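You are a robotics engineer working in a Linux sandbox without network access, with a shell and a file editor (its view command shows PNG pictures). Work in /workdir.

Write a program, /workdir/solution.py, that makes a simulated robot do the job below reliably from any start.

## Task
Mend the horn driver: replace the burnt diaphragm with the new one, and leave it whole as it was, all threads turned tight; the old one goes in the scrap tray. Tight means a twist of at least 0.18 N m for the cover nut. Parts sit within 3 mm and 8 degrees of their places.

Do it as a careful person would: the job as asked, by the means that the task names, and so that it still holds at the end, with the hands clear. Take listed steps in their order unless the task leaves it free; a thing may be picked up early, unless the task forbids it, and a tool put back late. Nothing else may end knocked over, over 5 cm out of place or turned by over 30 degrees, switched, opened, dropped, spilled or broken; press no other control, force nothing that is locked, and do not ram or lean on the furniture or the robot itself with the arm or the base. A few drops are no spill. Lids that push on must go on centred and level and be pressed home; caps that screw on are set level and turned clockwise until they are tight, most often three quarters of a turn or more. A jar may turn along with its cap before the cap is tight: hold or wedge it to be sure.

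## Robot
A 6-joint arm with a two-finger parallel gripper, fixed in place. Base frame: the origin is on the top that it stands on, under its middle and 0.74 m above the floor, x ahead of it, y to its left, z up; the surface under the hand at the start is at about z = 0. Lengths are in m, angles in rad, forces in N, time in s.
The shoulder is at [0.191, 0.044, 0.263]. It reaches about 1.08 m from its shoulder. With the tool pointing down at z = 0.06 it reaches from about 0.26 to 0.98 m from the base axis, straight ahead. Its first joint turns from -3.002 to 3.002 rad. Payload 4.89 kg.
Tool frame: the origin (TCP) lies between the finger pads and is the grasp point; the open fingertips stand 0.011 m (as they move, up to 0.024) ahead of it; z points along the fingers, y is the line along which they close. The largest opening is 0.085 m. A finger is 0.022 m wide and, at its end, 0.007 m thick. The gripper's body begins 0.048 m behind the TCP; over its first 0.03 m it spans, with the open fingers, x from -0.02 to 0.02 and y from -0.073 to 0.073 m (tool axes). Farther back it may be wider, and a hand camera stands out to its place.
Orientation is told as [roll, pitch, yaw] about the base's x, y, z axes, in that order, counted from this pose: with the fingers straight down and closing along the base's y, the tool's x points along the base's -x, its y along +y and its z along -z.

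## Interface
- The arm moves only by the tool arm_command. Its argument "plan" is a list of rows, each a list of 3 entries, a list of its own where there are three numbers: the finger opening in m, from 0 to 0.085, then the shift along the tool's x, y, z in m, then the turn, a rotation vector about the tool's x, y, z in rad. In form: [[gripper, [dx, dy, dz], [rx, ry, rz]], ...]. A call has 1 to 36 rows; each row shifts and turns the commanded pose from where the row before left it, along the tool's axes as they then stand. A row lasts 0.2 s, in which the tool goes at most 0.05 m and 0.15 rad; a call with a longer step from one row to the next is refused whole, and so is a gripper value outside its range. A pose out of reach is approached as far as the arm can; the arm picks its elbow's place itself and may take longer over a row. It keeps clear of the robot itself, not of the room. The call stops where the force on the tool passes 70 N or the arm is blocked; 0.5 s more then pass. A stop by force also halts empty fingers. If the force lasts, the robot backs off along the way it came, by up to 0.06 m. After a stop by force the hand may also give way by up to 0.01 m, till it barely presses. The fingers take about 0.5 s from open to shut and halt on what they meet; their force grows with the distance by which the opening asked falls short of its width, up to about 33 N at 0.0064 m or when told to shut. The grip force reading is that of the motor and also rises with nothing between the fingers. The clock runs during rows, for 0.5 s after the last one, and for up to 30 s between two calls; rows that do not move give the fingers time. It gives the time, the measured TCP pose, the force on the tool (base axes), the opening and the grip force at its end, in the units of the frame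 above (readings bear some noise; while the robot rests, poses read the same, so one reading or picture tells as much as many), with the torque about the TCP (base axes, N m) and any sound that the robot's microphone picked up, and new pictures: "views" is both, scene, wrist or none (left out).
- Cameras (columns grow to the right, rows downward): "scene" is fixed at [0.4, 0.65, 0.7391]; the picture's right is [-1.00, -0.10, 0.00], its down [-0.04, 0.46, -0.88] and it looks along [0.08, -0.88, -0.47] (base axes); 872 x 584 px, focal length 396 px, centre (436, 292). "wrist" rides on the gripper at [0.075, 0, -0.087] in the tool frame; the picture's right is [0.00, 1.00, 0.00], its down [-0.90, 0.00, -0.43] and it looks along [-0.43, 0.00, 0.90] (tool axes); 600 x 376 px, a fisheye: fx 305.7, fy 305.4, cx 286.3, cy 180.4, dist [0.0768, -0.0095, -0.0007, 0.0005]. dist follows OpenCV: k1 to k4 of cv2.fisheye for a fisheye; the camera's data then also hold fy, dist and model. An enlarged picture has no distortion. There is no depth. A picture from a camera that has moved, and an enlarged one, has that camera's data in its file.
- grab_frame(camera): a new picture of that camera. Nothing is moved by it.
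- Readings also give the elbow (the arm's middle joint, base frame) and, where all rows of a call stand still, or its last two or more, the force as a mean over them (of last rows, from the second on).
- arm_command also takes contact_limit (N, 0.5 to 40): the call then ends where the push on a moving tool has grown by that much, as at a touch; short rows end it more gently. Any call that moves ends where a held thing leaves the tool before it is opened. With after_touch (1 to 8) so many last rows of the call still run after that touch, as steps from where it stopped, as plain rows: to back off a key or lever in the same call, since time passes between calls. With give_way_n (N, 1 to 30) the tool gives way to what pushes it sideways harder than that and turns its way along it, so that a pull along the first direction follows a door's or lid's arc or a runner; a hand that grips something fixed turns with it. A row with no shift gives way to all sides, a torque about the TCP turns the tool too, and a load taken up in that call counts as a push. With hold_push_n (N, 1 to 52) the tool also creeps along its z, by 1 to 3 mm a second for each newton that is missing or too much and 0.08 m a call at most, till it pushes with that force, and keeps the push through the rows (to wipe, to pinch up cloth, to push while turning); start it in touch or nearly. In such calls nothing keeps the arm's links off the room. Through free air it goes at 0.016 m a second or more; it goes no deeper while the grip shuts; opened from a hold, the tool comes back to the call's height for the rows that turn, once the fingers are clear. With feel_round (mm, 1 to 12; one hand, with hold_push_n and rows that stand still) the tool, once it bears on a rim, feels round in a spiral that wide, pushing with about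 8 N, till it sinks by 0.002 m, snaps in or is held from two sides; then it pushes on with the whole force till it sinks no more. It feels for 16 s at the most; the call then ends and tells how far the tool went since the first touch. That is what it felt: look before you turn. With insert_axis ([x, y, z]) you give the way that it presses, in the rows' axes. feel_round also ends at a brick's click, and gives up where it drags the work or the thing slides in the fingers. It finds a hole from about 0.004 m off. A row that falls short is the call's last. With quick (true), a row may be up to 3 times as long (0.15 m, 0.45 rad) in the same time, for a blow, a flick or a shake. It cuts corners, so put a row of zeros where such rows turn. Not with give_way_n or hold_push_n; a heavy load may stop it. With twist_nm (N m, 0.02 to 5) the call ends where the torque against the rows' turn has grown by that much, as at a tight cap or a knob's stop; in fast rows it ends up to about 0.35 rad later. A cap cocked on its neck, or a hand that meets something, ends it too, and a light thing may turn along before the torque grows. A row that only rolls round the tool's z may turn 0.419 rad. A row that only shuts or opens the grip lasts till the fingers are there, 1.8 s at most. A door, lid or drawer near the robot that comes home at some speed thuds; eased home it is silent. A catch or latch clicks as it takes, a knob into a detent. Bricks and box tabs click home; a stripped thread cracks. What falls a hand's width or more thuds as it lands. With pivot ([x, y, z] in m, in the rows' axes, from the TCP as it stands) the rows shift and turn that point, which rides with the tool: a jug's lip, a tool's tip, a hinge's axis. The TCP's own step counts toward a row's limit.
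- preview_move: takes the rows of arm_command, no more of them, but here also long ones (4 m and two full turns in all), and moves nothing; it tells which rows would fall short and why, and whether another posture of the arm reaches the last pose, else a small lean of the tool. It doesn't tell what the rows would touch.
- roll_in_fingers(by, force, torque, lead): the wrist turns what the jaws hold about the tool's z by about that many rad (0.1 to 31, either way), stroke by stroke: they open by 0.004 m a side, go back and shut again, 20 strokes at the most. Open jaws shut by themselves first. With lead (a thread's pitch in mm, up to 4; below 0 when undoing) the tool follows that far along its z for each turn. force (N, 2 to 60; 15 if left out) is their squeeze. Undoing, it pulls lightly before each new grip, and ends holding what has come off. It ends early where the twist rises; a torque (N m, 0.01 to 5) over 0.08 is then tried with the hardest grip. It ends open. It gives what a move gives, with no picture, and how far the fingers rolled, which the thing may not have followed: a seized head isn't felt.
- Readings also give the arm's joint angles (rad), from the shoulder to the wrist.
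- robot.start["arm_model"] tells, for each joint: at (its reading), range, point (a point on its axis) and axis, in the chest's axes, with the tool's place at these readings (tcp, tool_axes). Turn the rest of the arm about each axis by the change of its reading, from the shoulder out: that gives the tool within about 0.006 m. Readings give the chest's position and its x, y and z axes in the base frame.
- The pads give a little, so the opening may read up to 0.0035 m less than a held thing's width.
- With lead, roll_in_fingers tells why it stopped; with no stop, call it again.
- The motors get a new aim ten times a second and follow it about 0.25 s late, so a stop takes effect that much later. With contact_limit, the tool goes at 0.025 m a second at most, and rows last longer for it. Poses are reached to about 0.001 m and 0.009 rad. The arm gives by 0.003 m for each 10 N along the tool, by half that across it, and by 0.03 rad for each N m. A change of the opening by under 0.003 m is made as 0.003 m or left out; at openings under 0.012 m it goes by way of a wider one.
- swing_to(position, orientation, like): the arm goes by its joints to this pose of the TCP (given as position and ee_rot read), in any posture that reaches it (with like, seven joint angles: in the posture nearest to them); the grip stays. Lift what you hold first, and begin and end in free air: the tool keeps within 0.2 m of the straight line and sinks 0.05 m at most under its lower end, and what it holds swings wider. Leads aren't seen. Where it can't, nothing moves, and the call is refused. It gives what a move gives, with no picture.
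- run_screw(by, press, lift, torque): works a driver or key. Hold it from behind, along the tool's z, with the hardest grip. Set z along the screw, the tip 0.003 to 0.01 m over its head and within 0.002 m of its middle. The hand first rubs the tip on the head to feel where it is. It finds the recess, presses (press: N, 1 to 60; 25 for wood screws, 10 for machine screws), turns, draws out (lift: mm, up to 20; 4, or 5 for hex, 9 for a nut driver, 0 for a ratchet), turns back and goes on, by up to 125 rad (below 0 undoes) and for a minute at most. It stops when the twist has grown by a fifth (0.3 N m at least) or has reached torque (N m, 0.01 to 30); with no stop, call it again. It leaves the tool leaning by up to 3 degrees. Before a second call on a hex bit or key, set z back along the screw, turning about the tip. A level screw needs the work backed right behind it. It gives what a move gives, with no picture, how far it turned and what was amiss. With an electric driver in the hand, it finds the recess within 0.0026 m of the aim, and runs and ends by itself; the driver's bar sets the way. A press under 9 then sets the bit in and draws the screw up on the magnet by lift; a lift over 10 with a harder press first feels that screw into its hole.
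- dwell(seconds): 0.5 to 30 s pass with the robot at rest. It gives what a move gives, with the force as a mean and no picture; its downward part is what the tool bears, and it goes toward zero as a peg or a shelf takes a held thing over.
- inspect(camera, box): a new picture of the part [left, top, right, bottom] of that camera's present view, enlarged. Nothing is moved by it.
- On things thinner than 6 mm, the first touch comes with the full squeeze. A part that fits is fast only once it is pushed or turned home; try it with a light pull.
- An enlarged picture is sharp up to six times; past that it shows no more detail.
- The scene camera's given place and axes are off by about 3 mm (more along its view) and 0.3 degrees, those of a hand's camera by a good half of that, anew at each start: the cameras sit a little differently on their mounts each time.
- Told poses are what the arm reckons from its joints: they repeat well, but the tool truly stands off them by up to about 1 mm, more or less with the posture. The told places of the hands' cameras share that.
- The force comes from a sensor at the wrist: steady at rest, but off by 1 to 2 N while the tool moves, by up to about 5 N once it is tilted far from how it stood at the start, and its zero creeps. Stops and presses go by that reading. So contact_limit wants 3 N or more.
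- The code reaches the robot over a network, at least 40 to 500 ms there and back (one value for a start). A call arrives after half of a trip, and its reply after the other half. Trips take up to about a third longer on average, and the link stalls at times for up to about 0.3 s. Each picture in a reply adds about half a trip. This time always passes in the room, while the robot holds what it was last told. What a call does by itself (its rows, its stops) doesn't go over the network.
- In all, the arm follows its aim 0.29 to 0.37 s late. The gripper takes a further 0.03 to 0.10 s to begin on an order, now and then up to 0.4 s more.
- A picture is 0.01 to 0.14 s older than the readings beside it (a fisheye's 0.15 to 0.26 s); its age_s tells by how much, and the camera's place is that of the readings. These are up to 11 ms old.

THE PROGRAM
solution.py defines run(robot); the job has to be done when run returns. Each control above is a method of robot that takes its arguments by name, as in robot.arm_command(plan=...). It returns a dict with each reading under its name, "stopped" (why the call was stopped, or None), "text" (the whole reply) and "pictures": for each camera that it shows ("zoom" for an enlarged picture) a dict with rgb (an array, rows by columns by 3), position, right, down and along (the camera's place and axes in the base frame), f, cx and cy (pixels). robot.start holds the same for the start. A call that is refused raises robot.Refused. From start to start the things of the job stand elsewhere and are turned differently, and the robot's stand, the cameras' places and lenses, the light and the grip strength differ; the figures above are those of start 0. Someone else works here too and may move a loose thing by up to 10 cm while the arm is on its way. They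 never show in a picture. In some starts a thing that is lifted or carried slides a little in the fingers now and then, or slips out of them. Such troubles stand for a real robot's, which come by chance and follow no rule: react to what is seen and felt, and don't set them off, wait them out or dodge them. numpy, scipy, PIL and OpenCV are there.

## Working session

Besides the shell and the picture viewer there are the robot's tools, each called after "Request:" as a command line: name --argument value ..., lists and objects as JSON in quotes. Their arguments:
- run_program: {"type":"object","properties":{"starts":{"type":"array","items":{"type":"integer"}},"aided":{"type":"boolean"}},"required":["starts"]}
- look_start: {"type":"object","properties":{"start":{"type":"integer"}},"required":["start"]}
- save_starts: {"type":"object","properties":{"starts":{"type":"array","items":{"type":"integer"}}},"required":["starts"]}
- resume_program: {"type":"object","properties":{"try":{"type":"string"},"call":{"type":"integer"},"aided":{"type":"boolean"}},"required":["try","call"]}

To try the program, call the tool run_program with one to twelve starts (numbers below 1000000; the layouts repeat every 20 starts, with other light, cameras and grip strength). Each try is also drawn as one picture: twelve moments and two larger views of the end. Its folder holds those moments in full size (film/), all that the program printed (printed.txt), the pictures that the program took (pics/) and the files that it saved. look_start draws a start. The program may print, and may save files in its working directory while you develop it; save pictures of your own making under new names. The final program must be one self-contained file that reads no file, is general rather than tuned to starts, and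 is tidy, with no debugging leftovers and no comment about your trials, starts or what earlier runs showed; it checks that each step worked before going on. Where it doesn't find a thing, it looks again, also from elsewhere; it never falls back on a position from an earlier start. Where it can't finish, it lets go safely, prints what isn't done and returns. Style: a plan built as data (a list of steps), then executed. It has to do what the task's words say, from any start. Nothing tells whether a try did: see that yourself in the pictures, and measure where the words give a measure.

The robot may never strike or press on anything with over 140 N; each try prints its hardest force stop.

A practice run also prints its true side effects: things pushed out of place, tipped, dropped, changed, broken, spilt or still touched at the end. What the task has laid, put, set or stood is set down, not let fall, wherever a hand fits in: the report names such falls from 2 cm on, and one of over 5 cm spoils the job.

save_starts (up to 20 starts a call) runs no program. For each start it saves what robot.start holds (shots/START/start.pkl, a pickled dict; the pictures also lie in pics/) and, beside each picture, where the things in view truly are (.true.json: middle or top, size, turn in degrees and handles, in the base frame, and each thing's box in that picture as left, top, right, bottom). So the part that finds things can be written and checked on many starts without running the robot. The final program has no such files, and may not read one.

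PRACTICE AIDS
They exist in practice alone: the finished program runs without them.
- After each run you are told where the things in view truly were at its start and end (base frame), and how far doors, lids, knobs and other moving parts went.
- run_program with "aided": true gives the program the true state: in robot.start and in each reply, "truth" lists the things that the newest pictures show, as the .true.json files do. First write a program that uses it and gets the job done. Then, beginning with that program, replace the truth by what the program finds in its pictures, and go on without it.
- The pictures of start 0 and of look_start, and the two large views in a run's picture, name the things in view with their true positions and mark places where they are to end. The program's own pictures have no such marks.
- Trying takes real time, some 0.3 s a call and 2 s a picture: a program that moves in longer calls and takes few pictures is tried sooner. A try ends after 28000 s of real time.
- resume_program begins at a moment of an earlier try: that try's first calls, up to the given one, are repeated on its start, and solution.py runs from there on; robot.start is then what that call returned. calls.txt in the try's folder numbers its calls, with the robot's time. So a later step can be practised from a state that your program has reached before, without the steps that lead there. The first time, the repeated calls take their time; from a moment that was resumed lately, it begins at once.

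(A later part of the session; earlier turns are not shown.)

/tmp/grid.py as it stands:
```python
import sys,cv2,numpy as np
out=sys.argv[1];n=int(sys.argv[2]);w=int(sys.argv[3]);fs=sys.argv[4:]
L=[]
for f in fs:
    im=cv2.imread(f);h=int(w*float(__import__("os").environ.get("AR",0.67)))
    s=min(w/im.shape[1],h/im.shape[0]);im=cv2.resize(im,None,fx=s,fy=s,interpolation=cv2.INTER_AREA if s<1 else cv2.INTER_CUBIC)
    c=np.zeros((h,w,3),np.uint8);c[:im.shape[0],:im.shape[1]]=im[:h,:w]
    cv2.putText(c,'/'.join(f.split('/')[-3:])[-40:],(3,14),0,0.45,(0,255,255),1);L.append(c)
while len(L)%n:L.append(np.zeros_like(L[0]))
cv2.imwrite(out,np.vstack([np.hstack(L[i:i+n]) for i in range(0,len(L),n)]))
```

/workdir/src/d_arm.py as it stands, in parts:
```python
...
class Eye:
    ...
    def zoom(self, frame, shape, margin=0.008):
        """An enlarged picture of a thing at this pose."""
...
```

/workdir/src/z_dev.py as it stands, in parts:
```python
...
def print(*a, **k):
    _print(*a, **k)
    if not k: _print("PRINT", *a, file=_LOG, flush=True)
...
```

Request:
run_program --starts '[200,201,202,203,204,205,206,207,208,209,210,211]' --aided false

```text
start 200: the program ran to its end; ended at 961 s after 379 calls; force stops 0; side effects: none; picture: runs/027_start200/film.png
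truly, at the start (base frame, m): new diaphragm middle [0.446, -0.188, 0.009], turned -1.0 degrees; driver cover middle [0.389, -0.46, 0.052], turned 135.0 degrees; cover nut middle [0.366, -0.482, 0.06], turned 135.0 degrees; cover nut middle [0.437, -0.463, 0.06], turned 135.0 degrees; cover nut middle [0.385, -0.412, 0.06], turned 135.0 degrees; scrap top [0.62, -0.598, 0.004], turned 171.0 degrees; driver magnet middle [0.396, -0.453, 0.028], turned 135.0 degrees
truly, at the end (base frame, m): driver cover middle [0.389, -0.459, 0.052], turned 135.0 degrees; cover nut middle [0.366, -0.481, 0.06], turned 103.0 degrees; cover nut middle [0.436, -0.462, 0.06], turned 96.0 degrees; cover nut middle [0.385, -0.411, 0.06], turned 97.0 degrees; burnt diaphragm middle [0.62, -0.597, 0.013], turned 135.0 degrees; scrap top [0.62, -0.598, 0.004], turned 171.0 degrees; driver magnet middle [0.396, -0.451, 0.028], turned 135.0 degrees; driver leaflet middle [0.201, -0.703, 0.133], turned 148.0 degrees; scrap tray middle [0.62, -0.598, 0.015], turned 171.0 degrees
The driver is mended and the burnt diaphragm is in the scrap tray.

start 201: the program ran to its end; ended at 1035 s after 384 calls; force stops 0; side effects: none; picture: runs/027_start201/film.png
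truly, at the start (base frame, m): new diaphragm middle [0.594, -0.266, 0.009], turned 87.0 degrees; driver cover middle [0.6, -0.15, 0.052], turned -180.0 degrees; cover nut middle [0.6, -0.182, 0.06], turned -180.0 degrees; cover nut middle [0.636, -0.119, 0.06], turned -180.0 degrees; cover nut middle [0.564, -0.119, 0.06], turned -180.0 degrees; scrap top [0.929, -0.178, 0.004], turned 153.0 degrees; driver magnet middle [0.6, -0.14, 0.028], turned 180.0 degrees; driver leaflet middle [0.534, -0.452, 0.133], turned 170.0 degrees
truly, at the end (base frame, m): driver cover middle [0.599, -0.149, 0.052], turned -180.0 degrees; cover nut middle [0.599, -0.182, 0.06], turned 155.0 degrees; cover nut middle [0.635, -0.119, 0.06], turned 144.0 degrees; cover nut middle [0.563, -0.119, 0.06], turned 152.0 degrees; burnt diaphragm middle [0.93, -0.176, 0.013], turned -180.0 degrees; scrap top [0.93, -0.178, 0.004], turned 153.0 degrees; driver magnet middle [0.599, -0.14, 0.028], turned -180.0 degrees; driver leaflet middle [0.534, -0.452, 0.133], turned 170.0 degrees; scrap tray middle [0.93, -0.178, 0.015], turned 153.0 degrees
The driver is mended and the burnt diaphragm is in the scrap tray.

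start 202: the program ran to its end; ended at 948 s after 371 calls; force stops 0; side effects: none; picture: runs/027_start202/film.png
truly, at the start (base frame, m): new diaphragm middle [0.559, -0.481, 0.009], turned -5.0 degrees; driver cover middle [0.46, -0.389, 0.052], turned 135.0 degrees; cover nut middle [0.437, -0.412, 0.06], turned 135.0 degrees; cover nut middle [0.507, -0.393, 0.06], turned 135.0 degrees; cover nut middle [0.456, -0.341, 0.06], turned 135.0 degrees; scrap top [0.656, -0.672, 0.004], turned 175.0 degrees; driver magnet middle [0.467, -0.382, 0.028], turned 135.0 degrees
truly, at the end (base frame, m): driver cover middle [0.459, -0.388, 0.052], turned 135.0 degrees; cover nut middle [0.436, -0.411, 0.06], turned 98.0 degrees; cover nut middle [0.506, -0.392, 0.06], turned 93.0 degrees; cover nut middle [0.455, -0.341, 0.06], turned 94.0 degrees; burnt diaphragm middle [0.655, -0.671, 0.013], turned 135.0 degrees; scrap top [0.656, -0.672, 0.004], turned 175.0 degrees; driver magnet middle [0.466, -0.381, 0.028], turned 135.0 degrees; driver leaflet middle [0.293, -0.697, 0.133], turned 139.0 degrees; scrap tray middle [0.656, -0.672, 0.015], turned 175.0 degrees
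unscrew nut 2: the part left the fingers
The driver is mended and the burnt diaphragm is in the scrap tray.

start 203: the program ran to its end; ended at 839 s after 360 calls; force stops 0; side effects: none; picture: runs/027_start203/film.png
truly, at the start (base frame, m): new diaphragm middle [0.31, -0.507, 0.009], turned -95.0 degrees; driver cover middle [0.2, -0.6, 0.052], turned -90.0 degrees; cover nut middle [0.232, -0.6, 0.06], turned -90.0 degrees; cover nut middle [0.169, -0.564, 0.06], turned -90.0 degrees; cover nut middle [0.169, -0.636, 0.06], turned -90.0 degrees; scrap top [0.195, -0.264, 0.004], turned -105.0 degrees; scrap tray middle [0.195, -0.264, 0.015], turned -105.0 degrees; parts bin middle [0.56, -0.04, 0.063], turned -86.0 degrees; driver magnet middle [0.19, -0.6, 0.028], turned -90.0 degrees
truly, at the end (base frame, m): driver cover middle [0.2, -0.599, 0.052], turned -90.0 degrees; cover nut middle [0.232, -0.599, 0.06], turned 25.0 degrees; cover nut middle [0.169, -0.562, 0.06], turned 28.0 degrees; cover nut middle [0.169, -0.635, 0.06], turned 32.0 degrees; burnt diaphragm middle [0.194, -0.264, 0.013], turned -90.0 degrees; scrap top [0.195, -0.264, 0.004], turned -105.0 degrees; driver magnet middle [0.19, -0.599, 0.028], turned -90.0 degrees; driver leaflet middle [0.525, -0.669, 0.133], turned -91.0 degrees; scrap tray middle [0.195, -0.264, 0.015], turned -105.0 degrees
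The driver is mended and the burnt diaphragm is in the scrap tray.

start 204: the program ran to its end; ended at 910 s after 377 calls; force stops 0; side effects: none; picture: runs/027_start204/film.png
truly, at the start (base frame, m): new diaphragm middle [0.211, -0.817, 0.009], turned 117.0 degrees; driver cover middle [0.25, -0.6, 0.052], turned -90.0 degrees; cover nut middle [0.282, -0.6, 0.06], turned -90.0 degrees; cover nut middle [0.219, -0.564, 0.06], turned -90.0 degrees; cover nut middle [0.219, -0.636, 0.06], turned -90.0 degrees; scrap top [0.182, -0.413, 0.004], turned -76.0 degrees; driver magnet middle [0.24, -0.6, 0.028], turned -90.0 degrees; scrap tray middle [0.182, -0.413, 0.015], turned -76.0 degrees
truly, at the end (base frame, m): driver cover middle [0.251, -0.599, 0.052], turned -90.0 degrees; cover nut middle [0.282, -0.599, 0.06], turned 26.0 degrees; cover nut middle [0.219, -0.563, 0.06], turned 24.0 degrees; cover nut middle [0.219, -0.636, 0.06], turned 30.0 degrees; burnt diaphragm middle [0.181, -0.414, 0.013], turned -90.0 degrees; scrap top [0.182, -0.413, 0.004], turned -76.0 degrees; driver magnet middle [0.24, -0.599, 0.028], turned -90.0 degrees; scrap tray middle [0.182, -0.413, 0.015], turned -76.0 degrees; driver leaflet middle [0.54, -0.645, 0.133], turned -70.0 degrees
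The driver is mended and the burnt diaphragm is in the scrap tray.

start 205: the program ran to its end; ended at 960 s after 391 calls; force stops 0; side effects: none; picture: runs/027_start205/film.png
truly, at the start (base frame, m): new diaphragm middle [0.519, -0.372, 0.009], turned -63.0 degrees; driver cover middle [0.6, -0.25, 0.052], turned 180.0 degrees; cover nut middle [0.6, -0.282, 0.06], turned 180.0 degrees; cover nut middle [0.636, -0.219, 0.06], turned 180.0 degrees; cover nut middle [0.564, -0.219, 0.06], turned 180.0 degrees; scrap top [0.921, -0.203, 0.004], turned 166.0 degrees; driver magnet middle [0.6, -0.24, 0.028], turned 180.0 degrees; driver leaflet middle [0.656, -0.553, 0.133], turned -180.0 degrees
truly, at the end (base frame, m): driver cover middle [0.599, -0.249, 0.052], turned -179.0 degrees; cover nut middle [0.599, -0.281, 0.06], turned 172.0 degrees; cover nut middle [0.634, -0.218, 0.06], turned 153.0 degrees; cover nut middle [0.562, -0.219, 0.06], turned 162.0 degrees; burnt diaphragm middle [0.922, -0.202, 0.013], turned 180.0 degrees; scrap top [0.921, -0.203, 0.004], turned 166.0 degrees; driver magnet middle [0.598, -0.239, 0.028], turned -179.0 degrees; driver leaflet middle [0.656, -0.553, 0.133], turned -180.0 degrees; scrap tray middle [0.921, -0.203, 0.015], turned 166.0 degrees
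The driver is mended and the burnt diaphragm is in the scrap tray.

start 206: the program ran to its end; ended at 917 s after 416 calls; force stops 0; side effects: none; picture: runs/027_start206/film.png
truly, at the start (base frame, m): new diaphragm middle [0.091, -0.754, 0.009], turned 158.0 degrees; driver cover middle [0.25, -0.5, 0.052], turned -90.0 degrees; cover nut middle [0.282, -0.5, 0.06], turned -90.0 degrees; cover nut middle [0.219, -0.464, 0.06], turned -90.0 degrees; cover nut middle [0.219, -0.536, 0.06], turned -90.0 degrees; scrap top [0.188, -0.26, 0.004], turned -68.0 degrees; driver magnet middle [0.24, -0.5, 0.028], turned -90.0 degrees; scrap tray middle [0.188, -0.26, 0.015], turned -68.0 degrees
truly, at the end (base frame, m): driver cover middle [0.249, -0.499, 0.052], turned -90.0 degrees; cover nut middle [0.281, -0.498, 0.06], turned 26.0 degrees; cover nut middle [0.218, -0.462, 0.06], turned 27.0 degrees; cover nut middle [0.218, -0.534, 0.06], turned 27.0 degrees; burnt diaphragm middle [0.187, -0.26, 0.013], turned -91.0 degrees; scrap top [0.188, -0.26, 0.004], turned -68.0 degrees; driver magnet middle [0.239, -0.498, 0.028], turned -90.0 degrees; scrap tray middle [0.188, -0.26, 0.015], turned -68.0 degrees; driver leaflet middle [0.542, -0.608, 0.133], turned -78.0 degrees
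screw nut 2 on tight: the part left the fingers
The driver is mended and the burnt diaphragm is in the scrap tray.

start 207: the program ran to its end; ended at 930 s after 406 calls; force stops 0; side effects: none; picture: runs/027_start207/film.png
truly, at the start (base frame, m): new diaphragm middle [0.182, -0.768, 0.009], turned -65.0 degrees; driver cover middle [0.2, -0.55, 0.052], turned -90.0 degrees; cover nut middle [0.232, -0.55, 0.06], turned -90.0 degrees; cover nut middle [0.169, -0.514, 0.06], turned -90.0 degrees; cover nut middle [0.169, -0.586, 0.06], turned -90.0 degrees; scrap top [0.222, -0.304, 0.004], turned -88.0 degrees; driver leaflet middle [0.529, -0.527, 0.133], turned -84.0 degrees; scrap tray middle [0.222, -0.304, 0.015], turned -88.0 degrees
truly, at the end (base frame, m): driver cover middle [0.2, -0.55, 0.052], turned -90.0 degrees; cover nut middle [0.232, -0.549, 0.06], turned 22.0 degrees; cover nut middle [0.169, -0.513, 0.06], turned 29.0 degrees; cover nut middle [0.169, -0.586, 0.06], turned 29.0 degrees; burnt diaphragm middle [0.221, -0.305, 0.013], turned -90.0 degrees; scrap top [0.222, -0.304, 0.004], turned -88.0 degrees; driver magnet middle [0.19, -0.549, 0.028], turned -90.0 degrees; scrap tray middle [0.222, -0.304, 0.015], turned -88.0 degrees; driver leaflet middle [0.529, -0.527, 0.133], turned -84.0 degrees
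put the clamp ring back: the clamp ring is not between the fingers
The driver is mended and the burnt diaphragm is in the scrap tray.

start 208: the program ran to its end; ended at 891 s after 375 calls; force stops 0; side effects: none; picture: runs/027_start208/film.png
truly, at the start (base frame, m): new diaphragm middle [0.371, -0.533, 0.009], turned -36.0 degrees; driver cover middle [0.25, -0.55, 0.052], turned -90.0 degrees; cover nut middle [0.282, -0.55, 0.06], turned -90.0 degrees; cover nut middle [0.219, -0.514, 0.06], turned -90.0 degrees; cover nut middle [0.219, -0.586, 0.06], turned -90.0 degrees; scrap top [0.199, -0.303, 0.004], turned -102.0 degrees; driver magnet middle [0.24, -0.55, 0.028], turned -90.0 degrees; scrap tray middle [0.199, -0.303, 0.015], turned -102.0 degrees
truly, at the end (base frame, m): driver cover middle [0.25, -0.55, 0.052], turned -90.0 degrees; cover nut middle [0.282, -0.549, 0.06], turned 24.0 degrees; cover nut middle [0.219, -0.513, 0.06], turned 27.0 degrees; cover nut middle [0.219, -0.586, 0.06], turned 28.0 degrees; burnt diaphragm middle [0.198, -0.304, 0.013], turned -90.0 degrees; scrap top [0.199, -0.303, 0.004], turned -102.0 degrees; driver magnet middle [0.24, -0.549, 0.028], turned -90.0 degrees; scrap tray middle [0.199, -0.303, 0.015], turned -102.0 degrees; driver leaflet middle [0.574, -0.467, 0.133], turned -106.0 degrees
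The driver is mended and the burnt diaphragm is in the scrap tray.

start 209: the program ran to its end; ended at 866 s after 364 calls; force stops 0; side effects: none; picture: runs/027_start209/film.png
truly, at the start (base frame, m): new diaphragm middle [0.007, -0.593, 0.009], turned 4.0 degrees; driver cover middle [0.2, -0.55, 0.052], turned -90.0 degrees; cover nut middle [0.232, -0.55, 0.06], turned -90.0 degrees; cover nut middle [0.169, -0.514, 0.06], turned -90.0 degrees; cover nut middle [0.169, -0.586, 0.06], turned -90.0 degrees; scrap top [0.292, -0.263, 0.004], turned -115.0 degrees; driver magnet middle [0.19, -0.55, 0.028], turned -90.0 degrees
truly, at the end (base frame, m): driver cover middle [0.2, -0.548, 0.052], turned -91.0 degrees; cover nut middle [0.232, -0.549, 0.06], turned 25.0 degrees; cover nut middle [0.169, -0.512, 0.06], turned 28.0 degrees; cover nut middle [0.169, -0.585, 0.06], turned 30.0 degrees; burnt diaphragm middle [0.29, -0.262, 0.013], turned -90.0 degrees; scrap top [0.292, -0.263, 0.004], turned -115.0 degrees; driver magnet middle [0.19, -0.548, 0.028], turned -90.0 degrees; driver leaflet middle [0.518, -0.411, 0.133], turned -99.0 degrees; scrap tray middle [0.292, -0.263, 0.015], turned -115.0 degrees
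The driver is mended and the burnt diaphragm is in the scrap tray.

start 210: the program ran to its end; ended at 860 s after 387 calls; force stops 0; side effects: none; picture: runs/027_start210/film.png
truly, at the start (base frame, m): new diaphragm middle [0.222, -0.576, 0.009], turned 73.0 degrees; driver cover middle [0.25, -0.45, 0.052], turned -90.0 degrees; cover nut middle [0.282, -0.45, 0.06], turned -90.0 degrees; cover nut middle [0.219, -0.414, 0.06], turned -90.0 degrees; cover nut middle [0.219, -0.486, 0.06], turned -90.0 degrees; scrap top [0.304, -0.26, 0.004], turned -70.0 degrees; driver leaflet middle [0.582, -0.39, 0.133], turned -84.0 degrees; scrap tray middle [0.304, -0.26, 0.015], turned -70.0 degrees
truly, at the end (base frame, m): driver cover middle [0.249, -0.45, 0.052], turned -90.0 degrees; cover nut middle [0.282, -0.449, 0.06], turned 17.0 degrees; cover nut middle [0.219, -0.413, 0.06], turned 17.0 degrees; cover nut middle [0.219, -0.486, 0.06], turned 25.0 degrees; burnt diaphragm middle [0.304, -0.261, 0.013], turned -90.0 degrees; scrap top [0.304, -0.26, 0.004], turned -70.0 degrees; driver magnet middle [0.24, -0.449, 0.028], turned -90.0 degrees; scrap tray middle [0.304, -0.26, 0.015], turned -70.0 degrees; driver leaflet middle [0.582, -0.39, 0.133], turned -84.0 degrees
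The driver is mended and the burnt diaphragm is in the scrap tray.

start 211: the program ran to its end; ended at 875 s after 465 calls; force stops 0; side effects: none; picture: runs/027_start211/film.png
truly, at the start (base frame, m): new diaphragm middle [0.133, -0.696, 0.009], turned 174.0 degrees; driver cover middle [0.15, -0.55, 0.052], turned -90.0 degrees; cover nut middle [0.182, -0.55, 0.06], turned -90.0 degrees; cover nut middle [0.119, -0.514, 0.06], turned -90.0 degrees; cover nut middle [0.119, -0.586, 0.06], turned -90.0 degrees; scrap top [0.171, -0.295, 0.004], turned -60.0 degrees; driver leaflet middle [0.455, -0.525, 0.133], turned -76.0 degrees; scrap tray middle [0.171, -0.295, 0.015], turned -60.0 degrees; driver magnet middle [0.14, -0.55, 0.028], turned -90.0 degrees
truly, at the end (base frame, m): driver cover middle [0.151, -0.548, 0.052], turned -90.0 degrees; cover nut middle [0.183, -0.548, 0.06], turned 36.0 degrees; cover nut middle [0.119, -0.512, 0.06], turned 43.0 degrees; cover nut middle [0.12, -0.585, 0.06], turned 47.0 degrees; burnt diaphragm middle [0.17, -0.295, 0.013], turned -90.0 degrees; scrap top [0.171, -0.295, 0.004], turned -60.0 degrees; driver magnet middle [0.141, -0.548, 0.028], turned -90.0 degrees; driver leaflet middle [0.455, -0.525, 0.133], turned -76.0 degrees; scrap tray middle [0.171, -0.295, 0.015], turned -60.0 degrees
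The driver is mended and the burnt diaphragm is in the scrap tray.
```

View /workdir/runs/027_start202/film.png

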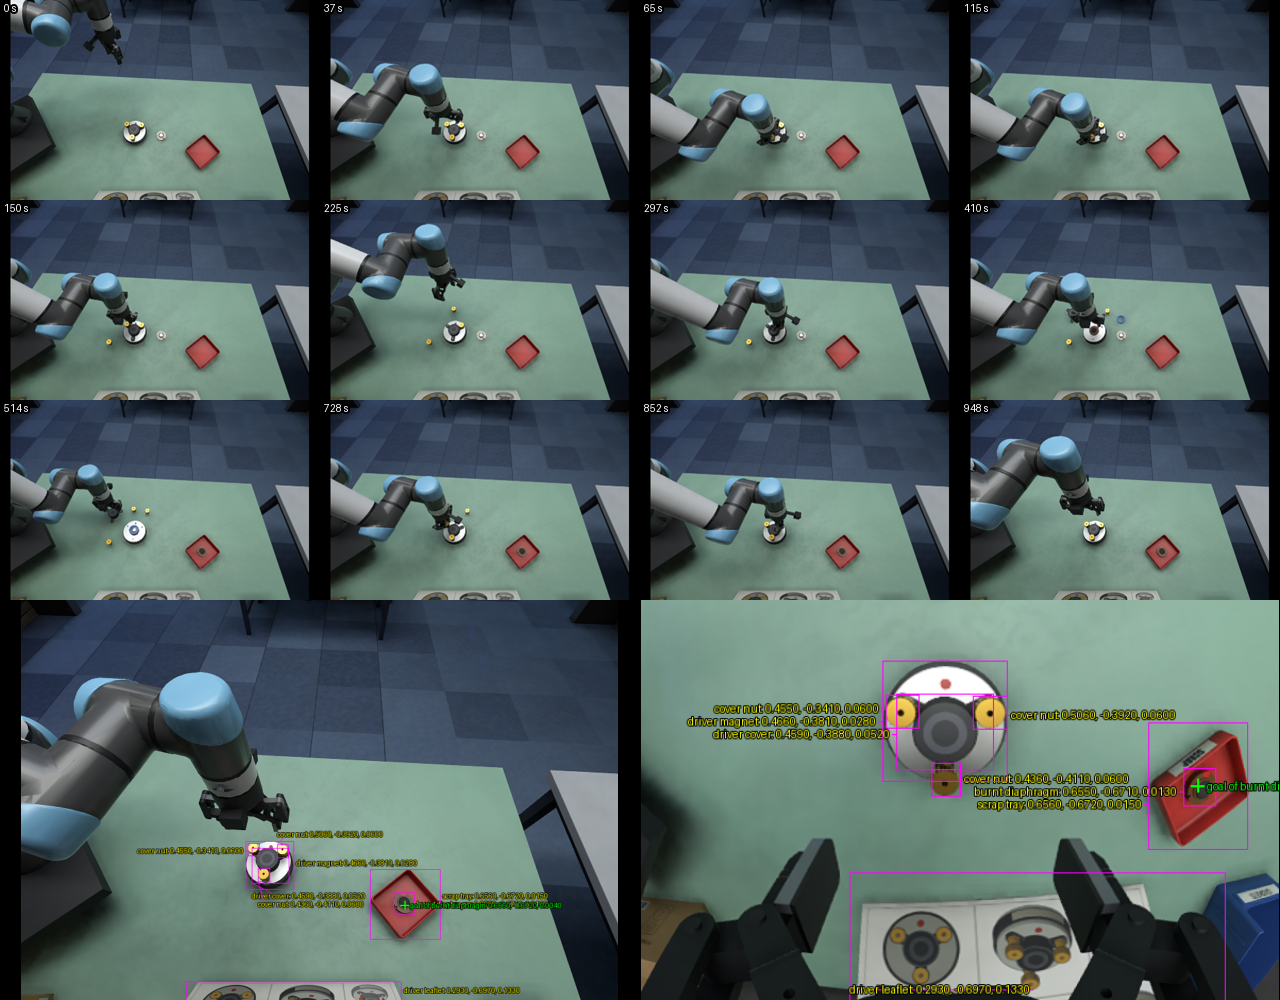

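```bash
cd /workdir && python3 -c "
from PIL import Image
import glob
for f in sorted(glob.glob('runs/002_start4/pics/*zoom.png')): print(f, Image.open(f).size)
"; ls runs/027_start202; ls runs/027_start202/film; ls runs/027_start202/pics | wc -l; ls runs/027_start202/pics | tail -4
```

```text
runs/002_start4/pics/001_zoom.png (872, 584)
runs/002_start4/pics/002_zoom.png (872, 584)
runs/002_start4/pics/003_zoom.png (872, 584)
runs/002_start4/pics/004_zoom.png (872, 584)
runs/002_start4/pics/005_zoom.png (872, 584)
runs/002_start4/pics/006_zoom.png (872, 584)
runs/002_start4/pics/007_zoom.png (872, 584)
calls.txt
film
film.png
pics
printed.txt
solution.py
00_0s.png
01_37s.png
02_65s.png
03_115s.png
04_150s.png
05_225s.png
06_297s.png
07_410s.png
08_514s.png
09_728s.png
10_852s.png
11_948s.png
156
419_zoom.json
419_zoom.png
421_zoom.json
421_zoom.png
```

```bash
cd /workdir && AR=0.67 python3 /tmp/grid.py /tmp/leaf.png 2 700 runs/002_start4/pics/00[1-4]_zoom.png; ls -la /tmp/leaf.png; for s in 202 206 207; do echo == $s; cat runs/027_start$s/printed.txt | tail -5; done; head -5 runs/027_start200/calls.txt; grep -c roll_in runs/027_start2*/calls.txt
```

```text
-rw-r--r-- 1 agent agent 1979193 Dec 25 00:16 /tmp/leaf.png
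== 202
unscrew nut 2: the part left the fingers
The driver is mended and the burnt diaphragm is in the scrap tray.
== 206
screw nut 2 on tight: the part left the fingers
The driver is mended and the burnt diaphragm is in the scrap tray.
== 207
put the clamp ring back: the clamp ring is not between the fingers
The driver is mended and the burnt diaphragm is in the scrap tray.
1 5.7 s arm_command
2 6.0 s preview_move
3 6.2 s preview_move
4 11.4 s arm_command
5 11.7 s grab_frame
runs/027_start200/calls.txt:3
runs/027_start201/calls.txt:3
runs/027_start202/calls.txt:3
runs/027_start203/calls.txt:3
runs/027_start204/calls.txt:3
runs/027_start205/calls.txt:3
runs/027_start206/calls.txt:3
runs/027_start207/calls.txt:3
runs/027_start208/calls.txt:3
runs/027_start209/calls.txt:3
runs/027_start210/calls.txt:3
runs/027_start211/calls.txt:3
```

View /tmp/leaf.png

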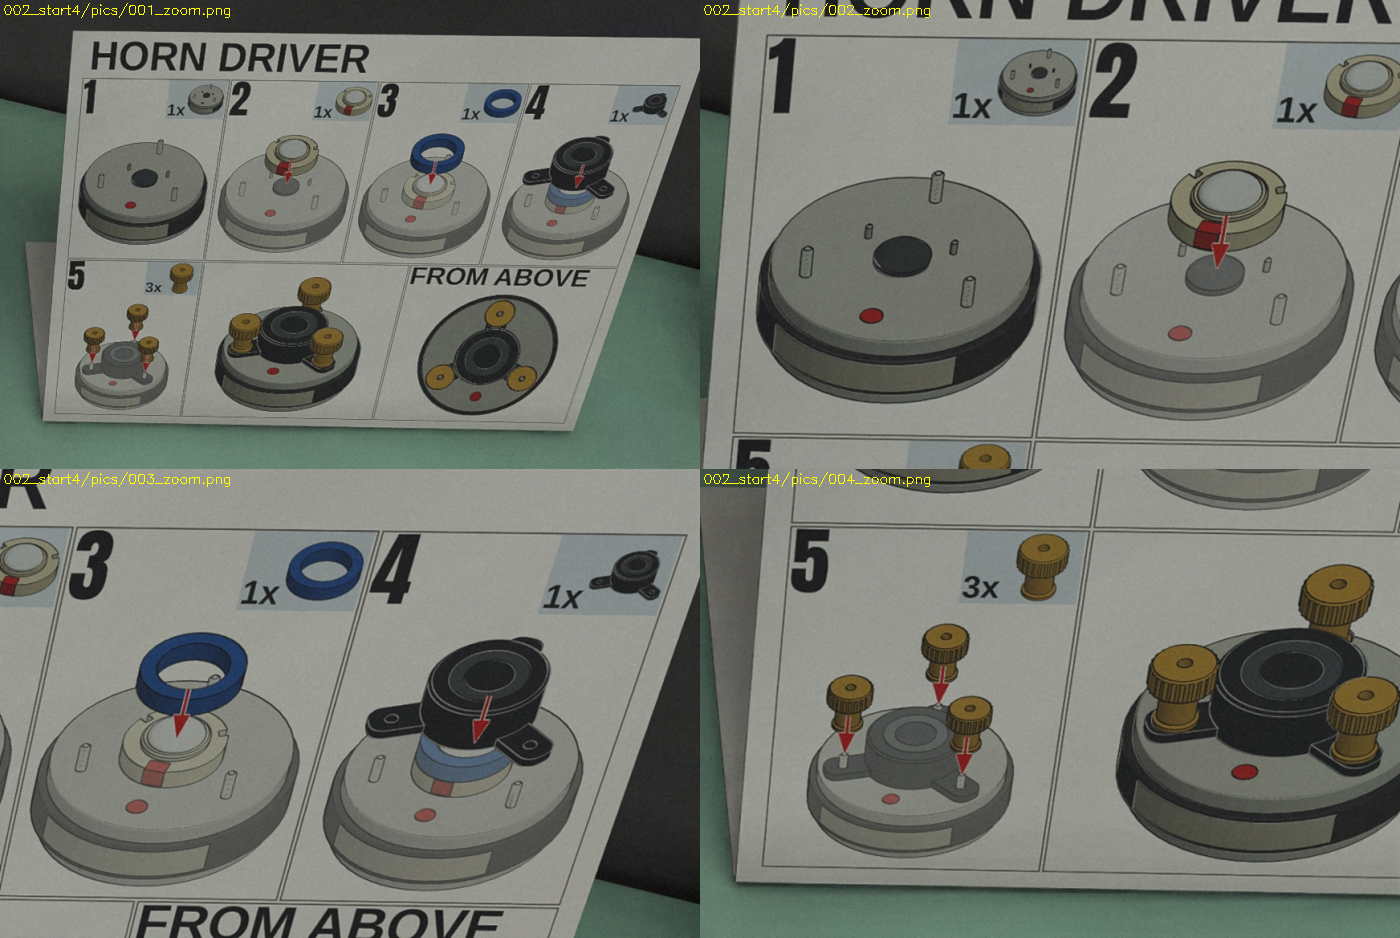

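Request:
run_program --starts '[212,213,214,215,216,217,218,219,3420,57101,640322,918283]' --aided false

```text
start 212: the program ran to its end; ended at 920 s after 373 calls; force stops 0; side effects: none; picture: runs/028_start212/film.png
truly, at the start (base frame, m): new diaphragm middle [0.283, -0.644, 0.009], turned 121.0 degrees; driver cover middle [0.248, -0.53, 0.052], turned 135.0 degrees; cover nut middle [0.225, -0.553, 0.06], turned 135.0 degrees; cover nut middle [0.295, -0.534, 0.06], turned 135.0 degrees; cover nut middle [0.244, -0.483, 0.06], turned 135.0 degrees; scrap top [0.485, -0.754, 0.004], turned 135.0 degrees; driver magnet middle [0.255, -0.523, 0.028], turned 135.0 degrees; driver leaflet middle [-0.041, -0.673, 0.133], turned 149.0 degrees
truly, at the end (base frame, m): driver cover middle [0.247, -0.529, 0.052], turned 135.0 degrees; cover nut middle [0.225, -0.552, 0.06], turned 125.0 degrees; cover nut middle [0.295, -0.533, 0.06], turned 103.0 degrees; cover nut middle [0.244, -0.482, 0.06], turned 121.0 degrees; burnt diaphragm middle [0.485, -0.754, 0.013], turned 135.0 degrees; scrap top [0.485, -0.754, 0.004], turned 135.0 degrees; driver magnet middle [0.254, -0.523, 0.028], turned 135.0 degrees; driver leaflet middle [-0.041, -0.673, 0.133], turned 149.0 degrees; scrap tray middle [0.485, -0.754, 0.015], turned 135.0 degrees
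unscrew nut 2: the nut 2 does not come away
The driver is mended and the burnt diaphragm is in the scrap tray.

start 213: the program ran to its end; ended at 882 s after 396 calls; force stops 0; side effects: none; picture: runs/028_start213/film.png
truly, at the start (base frame, m): new diaphragm middle [0.333, -0.3, 0.009], turned 27.0 degrees; driver cover middle [0.495, -0.141, 0.052], turned -45.0 degrees; cover nut middle [0.518, -0.119, 0.06], turned -45.0 degrees; cover nut middle [0.447, -0.137, 0.06], turned -45.0 degrees; cover nut middle [0.499, -0.189, 0.06], turned -45.0 degrees; scrap top [0.318, 0.114, 0.004], turned -8.0 degrees; driver magnet middle [0.488, -0.148, 0.028], turned -45.0 degrees
truly, at the end (base frame, m): driver cover middle [0.494, -0.141, 0.052], turned -45.0 degrees; cover nut middle [0.517, -0.118, 0.06], turned 60.0 degrees; cover nut middle [0.446, -0.137, 0.06], turned 68.0 degrees; cover nut middle [0.498, -0.188, 0.06], turned 68.0 degrees; burnt diaphragm middle [0.329, 0.118, 0.013], turned -45.0 degrees; scrap top [0.318, 0.114, 0.004], turned -8.0 degrees; driver magnet middle [0.487, -0.148, 0.028], turned -45.0 degrees; driver leaflet middle [0.64, 0.167, 0.133], turned -58.0 degrees; scrap tray middle [0.318, 0.114, 0.015], turned -8.0 degrees
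The driver is mended and the burnt diaphragm is in the scrap tray.

start 214: the program ran to its end; ended at 1060 s after 393 calls; force stops 0; side effects: none; picture: runs/028_start214/film.png
truly, at the start (base frame, m): new diaphragm middle [0.465, -0.262, 0.009], turned -114.0 degrees; driver cover middle [0.6, -0.25, 0.052], turned -180.0 degrees; cover nut middle [0.6, -0.282, 0.06], turned -180.0 degrees; cover nut middle [0.636, -0.219, 0.06], turned -180.0 degrees; cover nut middle [0.564, -0.219, 0.06], turned -180.0 degrees; scrap top [0.923, -0.22, 0.004], turned -170.0 degrees; driver leaflet middle [0.512, -0.521, 0.133], turned -177.0 degrees; driver magnet middle [0.6, -0.24, 0.028], turned 180.0 degrees
truly, at the end (base frame, m): driver cover middle [0.599, -0.25, 0.052], turned -180.0 degrees; cover nut middle [0.599, -0.282, 0.06], turned 171.0 degrees; cover nut middle [0.635, -0.218, 0.06], turned 146.0 degrees; cover nut middle [0.563, -0.219, 0.06], turned 157.0 degrees; burnt diaphragm middle [0.922, -0.22, 0.013], turned -180.0 degrees; scrap top [0.923, -0.22, 0.004], turned -170.0 degrees; driver magnet middle [0.599, -0.24, 0.028], turned -180.0 degrees; driver leaflet middle [0.512, -0.521, 0.133], turned -177.0 degrees; scrap tray middle [0.923, -0.22, 0.015], turned -170.0 degrees
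put the cover back: the part left the fingers
The driver is mended and the burnt diaphragm is in the scrap tray.

start 215: the program ran to its end; ended at 888 s after 366 calls; force stops 0; side effects: none; picture: runs/028_start215/film.png
truly, at the start (base frame, m): new diaphragm middle [0.19, -0.827, 0.009], turned 22.0 degrees; driver cover middle [0.2, -0.6, 0.052], turned -90.0 degrees; cover nut middle [0.232, -0.6, 0.06], turned -90.0 degrees; cover nut middle [0.169, -0.564, 0.06], turned -90.0 degrees; cover nut middle [0.169, -0.636, 0.06], turned -90.0 degrees; scrap top [0.282, -0.349, 0.004], turned -61.0 degrees
truly, at the end (base frame, m): driver cover middle [0.2, -0.6, 0.052], turned -91.0 degrees; cover nut middle [0.232, -0.599, 0.06], turned 28.0 degrees; cover nut middle [0.169, -0.562, 0.06], turned 21.0 degrees; cover nut middle [0.168, -0.635, 0.06], turned 31.0 degrees; burnt diaphragm middle [0.282, -0.35, 0.013], turned -90.0 degrees; scrap top [0.282, -0.349, 0.004], turned -61.0 degrees; driver magnet middle [0.19, -0.599, 0.028], turned -91.0 degrees; driver leaflet middle [0.469, -0.682, 0.133], turned -84.0 degrees; scrap tray middle [0.282, -0.349, 0.015], turned -61.0 degrees
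The driver is mended and the burnt diaphragm is in the scrap tray.

start 216: the program ran to its end; ended at 1014 s after 402 calls; force stops 0; side effects: none; picture: runs/028_start216/film.png
truly, at the start (base frame, m): new diaphragm middle [0.247, 0.578, 0.009], turned -69.0 degrees; driver cover middle [0.15, 0.6, 0.052], turned -90.0 degrees; cover nut middle [0.182, 0.6, 0.06], turned -90.0 degrees; cover nut middle [0.119, 0.636, 0.06], turned -90.0 degrees; cover nut middle [0.119, 0.564, 0.06], turned -90.0 degrees; scrap top [0.106, 0.827, 0.004], turned -125.0 degrees
truly, at the end (base frame, m): driver cover middle [0.15, 0.6, 0.052], turned -90.0 degrees; cover nut middle [0.181, 0.599, 0.06], turned -123.0 degrees; cover nut middle [0.119, 0.636, 0.06], turned -130.0 degrees; cover nut middle [0.118, 0.563, 0.06], turned 52.0 degrees; burnt diaphragm middle [0.106, 0.828, 0.013], turned -90.0 degrees; scrap top [0.106, 0.827, 0.004], turned -125.0 degrees; driver magnet middle [0.139, 0.599, 0.028], turned -90.0 degrees; driver leaflet middle [0.402, 0.503, 0.133], turned -90.0 degrees; scrap tray middle [0.106, 0.827, 0.015], turned -125.0 degrees
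screw nut 2 on tight: the nut 2 is not between the fingers
The driver is mended and the burnt diaphragm is in the scrap tray.

start 217: the program ran to its end; ended at 920 s after 357 calls; force stops 0; side effects: none; picture: runs/028_start217/film.png
truly, at the start (base frame, m): new diaphragm middle [0.309, -0.699, 0.009], turned 1.0 degrees; driver cover middle [0.25, -0.55, 0.052], turned -90.0 degrees; cover nut middle [0.282, -0.55, 0.06], turned -90.0 degrees; cover nut middle [0.219, -0.514, 0.06], turned -90.0 degrees; cover nut middle [0.219, -0.586, 0.06], turned -90.0 degrees; scrap top [0.284, -0.207, 0.004], turned -114.0 degrees; driver magnet middle [0.24, -0.55, 0.028], turned -90.0 degrees
truly, at the end (base frame, m): driver cover middle [0.249, -0.549, 0.052], turned -90.0 degrees; cover nut middle [0.282, -0.549, 0.06], turned 25.0 degrees; cover nut middle [0.219, -0.512, 0.06], turned 28.0 degrees; cover nut middle [0.219, -0.585, 0.06], turned 29.0 degrees; burnt diaphragm middle [0.283, -0.207, 0.013], turned -91.0 degrees; scrap top [0.284, -0.207, 0.004], turned -114.0 degrees; driver magnet middle [0.24, -0.549, 0.028], turned -90.0 degrees; driver leaflet middle [0.54, -0.653, 0.133], turned -85.0 degrees; scrap tray middle [0.284, -0.207, 0.015], turned -114.0 degrees
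The driver is mended and the burnt diaphragm is in the scrap tray.

start 218: the program ran to its end; ended at 933 s after 430 calls; force stops 0; side effects: none; picture: runs/028_start218/film.png
truly, at the start (base frame, m): new diaphragm middle [0.191, -0.313, 0.009], turned -85.0 degrees; driver cover middle [0.2, -0.5, 0.052], turned -90.0 degrees; cover nut middle [0.232, -0.5, 0.06], turned -90.0 degrees; cover nut middle [0.169, -0.464, 0.06], turned -90.0 degrees; cover nut middle [0.169, -0.536, 0.06], turned -90.0 degrees; scrap top [0.368, -0.293, 0.004], turned -76.0 degrees; driver magnet middle [0.19, -0.5, 0.028], turned -90.0 degrees; scrap tray middle [0.368, -0.293, 0.015], turned -76.0 degrees; driver leaflet middle [0.49, -0.634, 0.133], turned -99.0 degrees
truly, at the end (base frame, m): driver cover middle [0.2, -0.499, 0.052], turned -90.0 degrees; cover nut middle [0.232, -0.499, 0.06], turned 30.0 degrees; cover nut middle [0.169, -0.463, 0.06], turned 26.0 degrees; cover nut middle [0.169, -0.535, 0.06], turned 28.0 degrees; burnt diaphragm middle [0.368, -0.294, 0.013], turned -90.0 degrees; scrap top [0.368, -0.293, 0.004], turned -76.0 degrees; driver magnet middle [0.19, -0.499, 0.028], turned -90.0 degrees; driver leaflet middle [0.49, -0.634, 0.133], turned -99.0 degrees; scrap tray middle [0.368, -0.293, 0.015], turned -76.0 degrees
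lift off the cover: the part left the fingers
The driver is mended and the burnt diaphragm is in the scrap tray.

start 219: the program ran to its end; ended at 951 s after 367 calls; force stops 0; side effects: none; picture: runs/028_start219/film.png
truly, at the start (base frame, m): new diaphragm middle [0.129, -0.314, 0.009], turned -108.0 degrees; driver cover middle [0.25, -0.45, 0.052], turned -90.0 degrees; cover nut middle [0.282, -0.45, 0.06], turned -90.0 degrees; cover nut middle [0.219, -0.414, 0.06], turned -90.0 degrees; cover nut middle [0.219, -0.486, 0.06], turned -90.0 degrees; scrap top [0.263, -0.225, 0.004], turned -118.0 degrees; driver leaflet middle [0.497, -0.485, 0.133], turned -99.0 degrees; scrap tray middle [0.263, -0.225, 0.015], turned -118.0 degrees
truly, at the end (base frame, m): driver cover middle [0.25, -0.448, 0.052], turned -90.0 degrees; cover nut middle [0.282, -0.448, 0.06], turned 16.0 degrees; cover nut middle [0.219, -0.412, 0.06], turned 23.0 degrees; cover nut middle [0.219, -0.485, 0.06], turned 27.0 degrees; burnt diaphragm middle [0.263, -0.224, 0.013], turned -90.0 degrees; scrap top [0.263, -0.225, 0.004], turned -118.0 degrees; driver magnet middle [0.24, -0.448, 0.028], turned -90.0 degrees; driver leaflet middle [0.497, -0.485, 0.133], turned -99.0 degrees; scrap tray middle [0.263, -0.225, 0.015], turned -118.0 degrees
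The driver is mended and the burnt diaphragm is in the scrap tray.

start 3420: the program ran to its end; ended at 1071 s after 453 calls; force stops 0; side effects: none; picture: runs/028_start3420/film.png
truly, at the start (base frame, m): new diaphragm middle [0.446, -0.188, 0.009], turned -1.0 degrees; driver cover middle [0.389, -0.46, 0.052], turned 135.0 degrees; cover nut middle [0.366, -0.482, 0.06], turned 135.0 degrees; cover nut middle [0.437, -0.463, 0.06], turned 135.0 degrees; cover nut middle [0.385, -0.412, 0.06], turned 135.0 degrees; scrap top [0.62, -0.598, 0.004], turned 171.0 degrees; driver magnet middle [0.396, -0.453, 0.028], turned 135.0 degrees
truly, at the end (base frame, m): driver cover middle [0.388, -0.458, 0.052], turned 135.0 degrees; cover nut middle [0.366, -0.481, 0.06], turned 102.0 degrees; cover nut middle [0.436, -0.462, 0.06], turned 140.0 degrees; cover nut middle [0.385, -0.411, 0.06], turned 100.0 degrees; burnt diaphragm middle [0.62, -0.598, 0.013], turned 135.0 degrees; scrap top [0.62, -0.598, 0.004], turned 171.0 degrees; driver magnet middle [0.395, -0.451, 0.028], turned 135.0 degrees; driver leaflet middle [0.201, -0.703, 0.133], turned 148.0 degrees; scrap tray middle [0.62, -0.598, 0.015], turned 171.0 degrees
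screw nut 3 on tight: the part left the fingers
screw nut 3 on tight: the part left the fingers
The driver is mended and the burnt diaphragm is in the scrap tray.

start 57101: the program ran to its end; ended at 52 s after 100 calls; force stops 0; side effects: none; picture: runs/028_start57101/film.png
truly, at the start (base frame, m): new diaphragm middle [0.594, -0.266, 0.009], turned 87.0 degrees; driver cover middle [0.6, -0.15, 0.052], turned -180.0 degrees; cover nut middle [0.6, -0.182, 0.06], turned -180.0 degrees; cover nut middle [0.636, -0.119, 0.06], turned -180.0 degrees; cover nut middle [0.564, -0.119, 0.06], turned -180.0 degrees; scrap top [0.929, -0.178, 0.004], turned 153.0 degrees
truly, at the end (base frame, m): new diaphragm middle [0.594, -0.266, 0.009], turned 87.0 degrees; driver cover middle [0.6, -0.15, 0.052], turned -180.0 degrees; cover nut middle [0.6, -0.182, 0.06], turned -180.0 degrees; cover nut middle [0.636, -0.119, 0.06], turned -180.0 degrees; cover nut middle [0.564, -0.119, 0.06], turned -180.0 degrees; scrap top [0.929, -0.178, 0.004], turned 153.0 degrees
measure the driver: no place to look from is in reach
measure the driver: no place to look from is in reach
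measure the driver: no place to look from is in reach
measure the driver: no place to look from is in reach
measure the driver: no place to look from is in reach
measure the driver: no place to look from is in reach
Not done: measure the driver; unscrew nut 1; unscrew nut 2; unscrew nut 3; lift off the cover; lift off the clamp ring; put the burnt diaphragm in the scrap tray; fit the new diaphragm; put the clamp ring back; put the cover back; screw nut 1 on tight; screw nut 2 on tight; screw nut 3 on tight; look the work over.

start 640322: the program ran to its end; ended at 1078 s after 371 calls; force stops 0; side effects: none; picture: runs/028_start640322/film.png
truly, at the start (base frame, m): new diaphragm middle [0.559, -0.481, 0.009], turned -5.0 degrees; driver cover middle [0.46, -0.389, 0.052], turned 135.0 degrees; cover nut middle [0.437, -0.412, 0.06], turned 135.0 degrees; cover nut middle [0.507, -0.393, 0.06], turned 135.0 degrees; cover nut middle [0.456, -0.341, 0.06], turned 135.0 degrees; scrap top [0.656, -0.672, 0.004], turned 175.0 degrees; driver leaflet middle [0.293, -0.697, 0.133], turned 139.0 degrees; stock carton middle [-0.184, -0.297, 0.07], turned 140.0 degrees
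truly, at the end (base frame, m): driver cover middle [0.458, -0.387, 0.052], turned 136.0 degrees; cover nut middle [0.436, -0.41, 0.06], turned 93.0 degrees; cover nut middle [0.506, -0.39, 0.06], turned 82.0 degrees; cover nut middle [0.454, -0.34, 0.06], turned 92.0 degrees; burnt diaphragm middle [0.656, -0.671, 0.013], turned 135.0 degrees; scrap top [0.656, -0.672, 0.004], turned 175.0 degrees; driver magnet middle [0.465, -0.38, 0.028], turned 136.0 degrees; driver leaflet middle [0.293, -0.697, 0.133], turned 139.0 degrees; scrap tray middle [0.656, -0.672, 0.015], turned 175.0 degrees
The driver is mended and the burnt diaphragm is in the scrap tray.

start 918283: the program ran to its end; ended at 1020 s after 363 calls; force stops 0; side effects: none; picture: runs/028_start918283/film.png
truly, at the start (base frame, m): new diaphragm middle [0.31, -0.507, 0.009], turned -95.0 degrees; driver cover middle [0.2, -0.6, 0.052], turned -90.0 degrees; cover nut middle [0.232, -0.6, 0.06], turned -90.0 degrees; cover nut middle [0.169, -0.564, 0.06], turned -90.0 degrees; cover nut middle [0.169, -0.636, 0.06], turned -90.0 degrees; scrap top [0.195, -0.264, 0.004], turned -105.0 degrees; driver magnet middle [0.19, -0.6, 0.028], turned -90.0 degrees; scrap tray middle [0.195, -0.264, 0.015], turned -105.0 degrees
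truly, at the end (base frame, m): driver cover middle [0.2, -0.598, 0.052], turned -90.0 degrees; cover nut middle [0.232, -0.599, 0.06], turned 22.0 degrees; cover nut middle [0.169, -0.562, 0.06], turned 28.0 degrees; cover nut middle [0.169, -0.635, 0.06], turned 20.0 degrees; burnt diaphragm middle [0.195, -0.264, 0.013], turned -90.0 degrees; scrap top [0.195, -0.264, 0.004], turned -105.0 degrees; driver magnet middle [0.19, -0.598, 0.028], turned -90.0 degrees; driver leaflet middle [0.525, -0.669, 0.133], turned -91.0 degrees; scrap tray middle [0.195, -0.264, 0.015], turned -105.0 degrees
The driver is mended and the burnt diaphragm is in the scrap tray.
```

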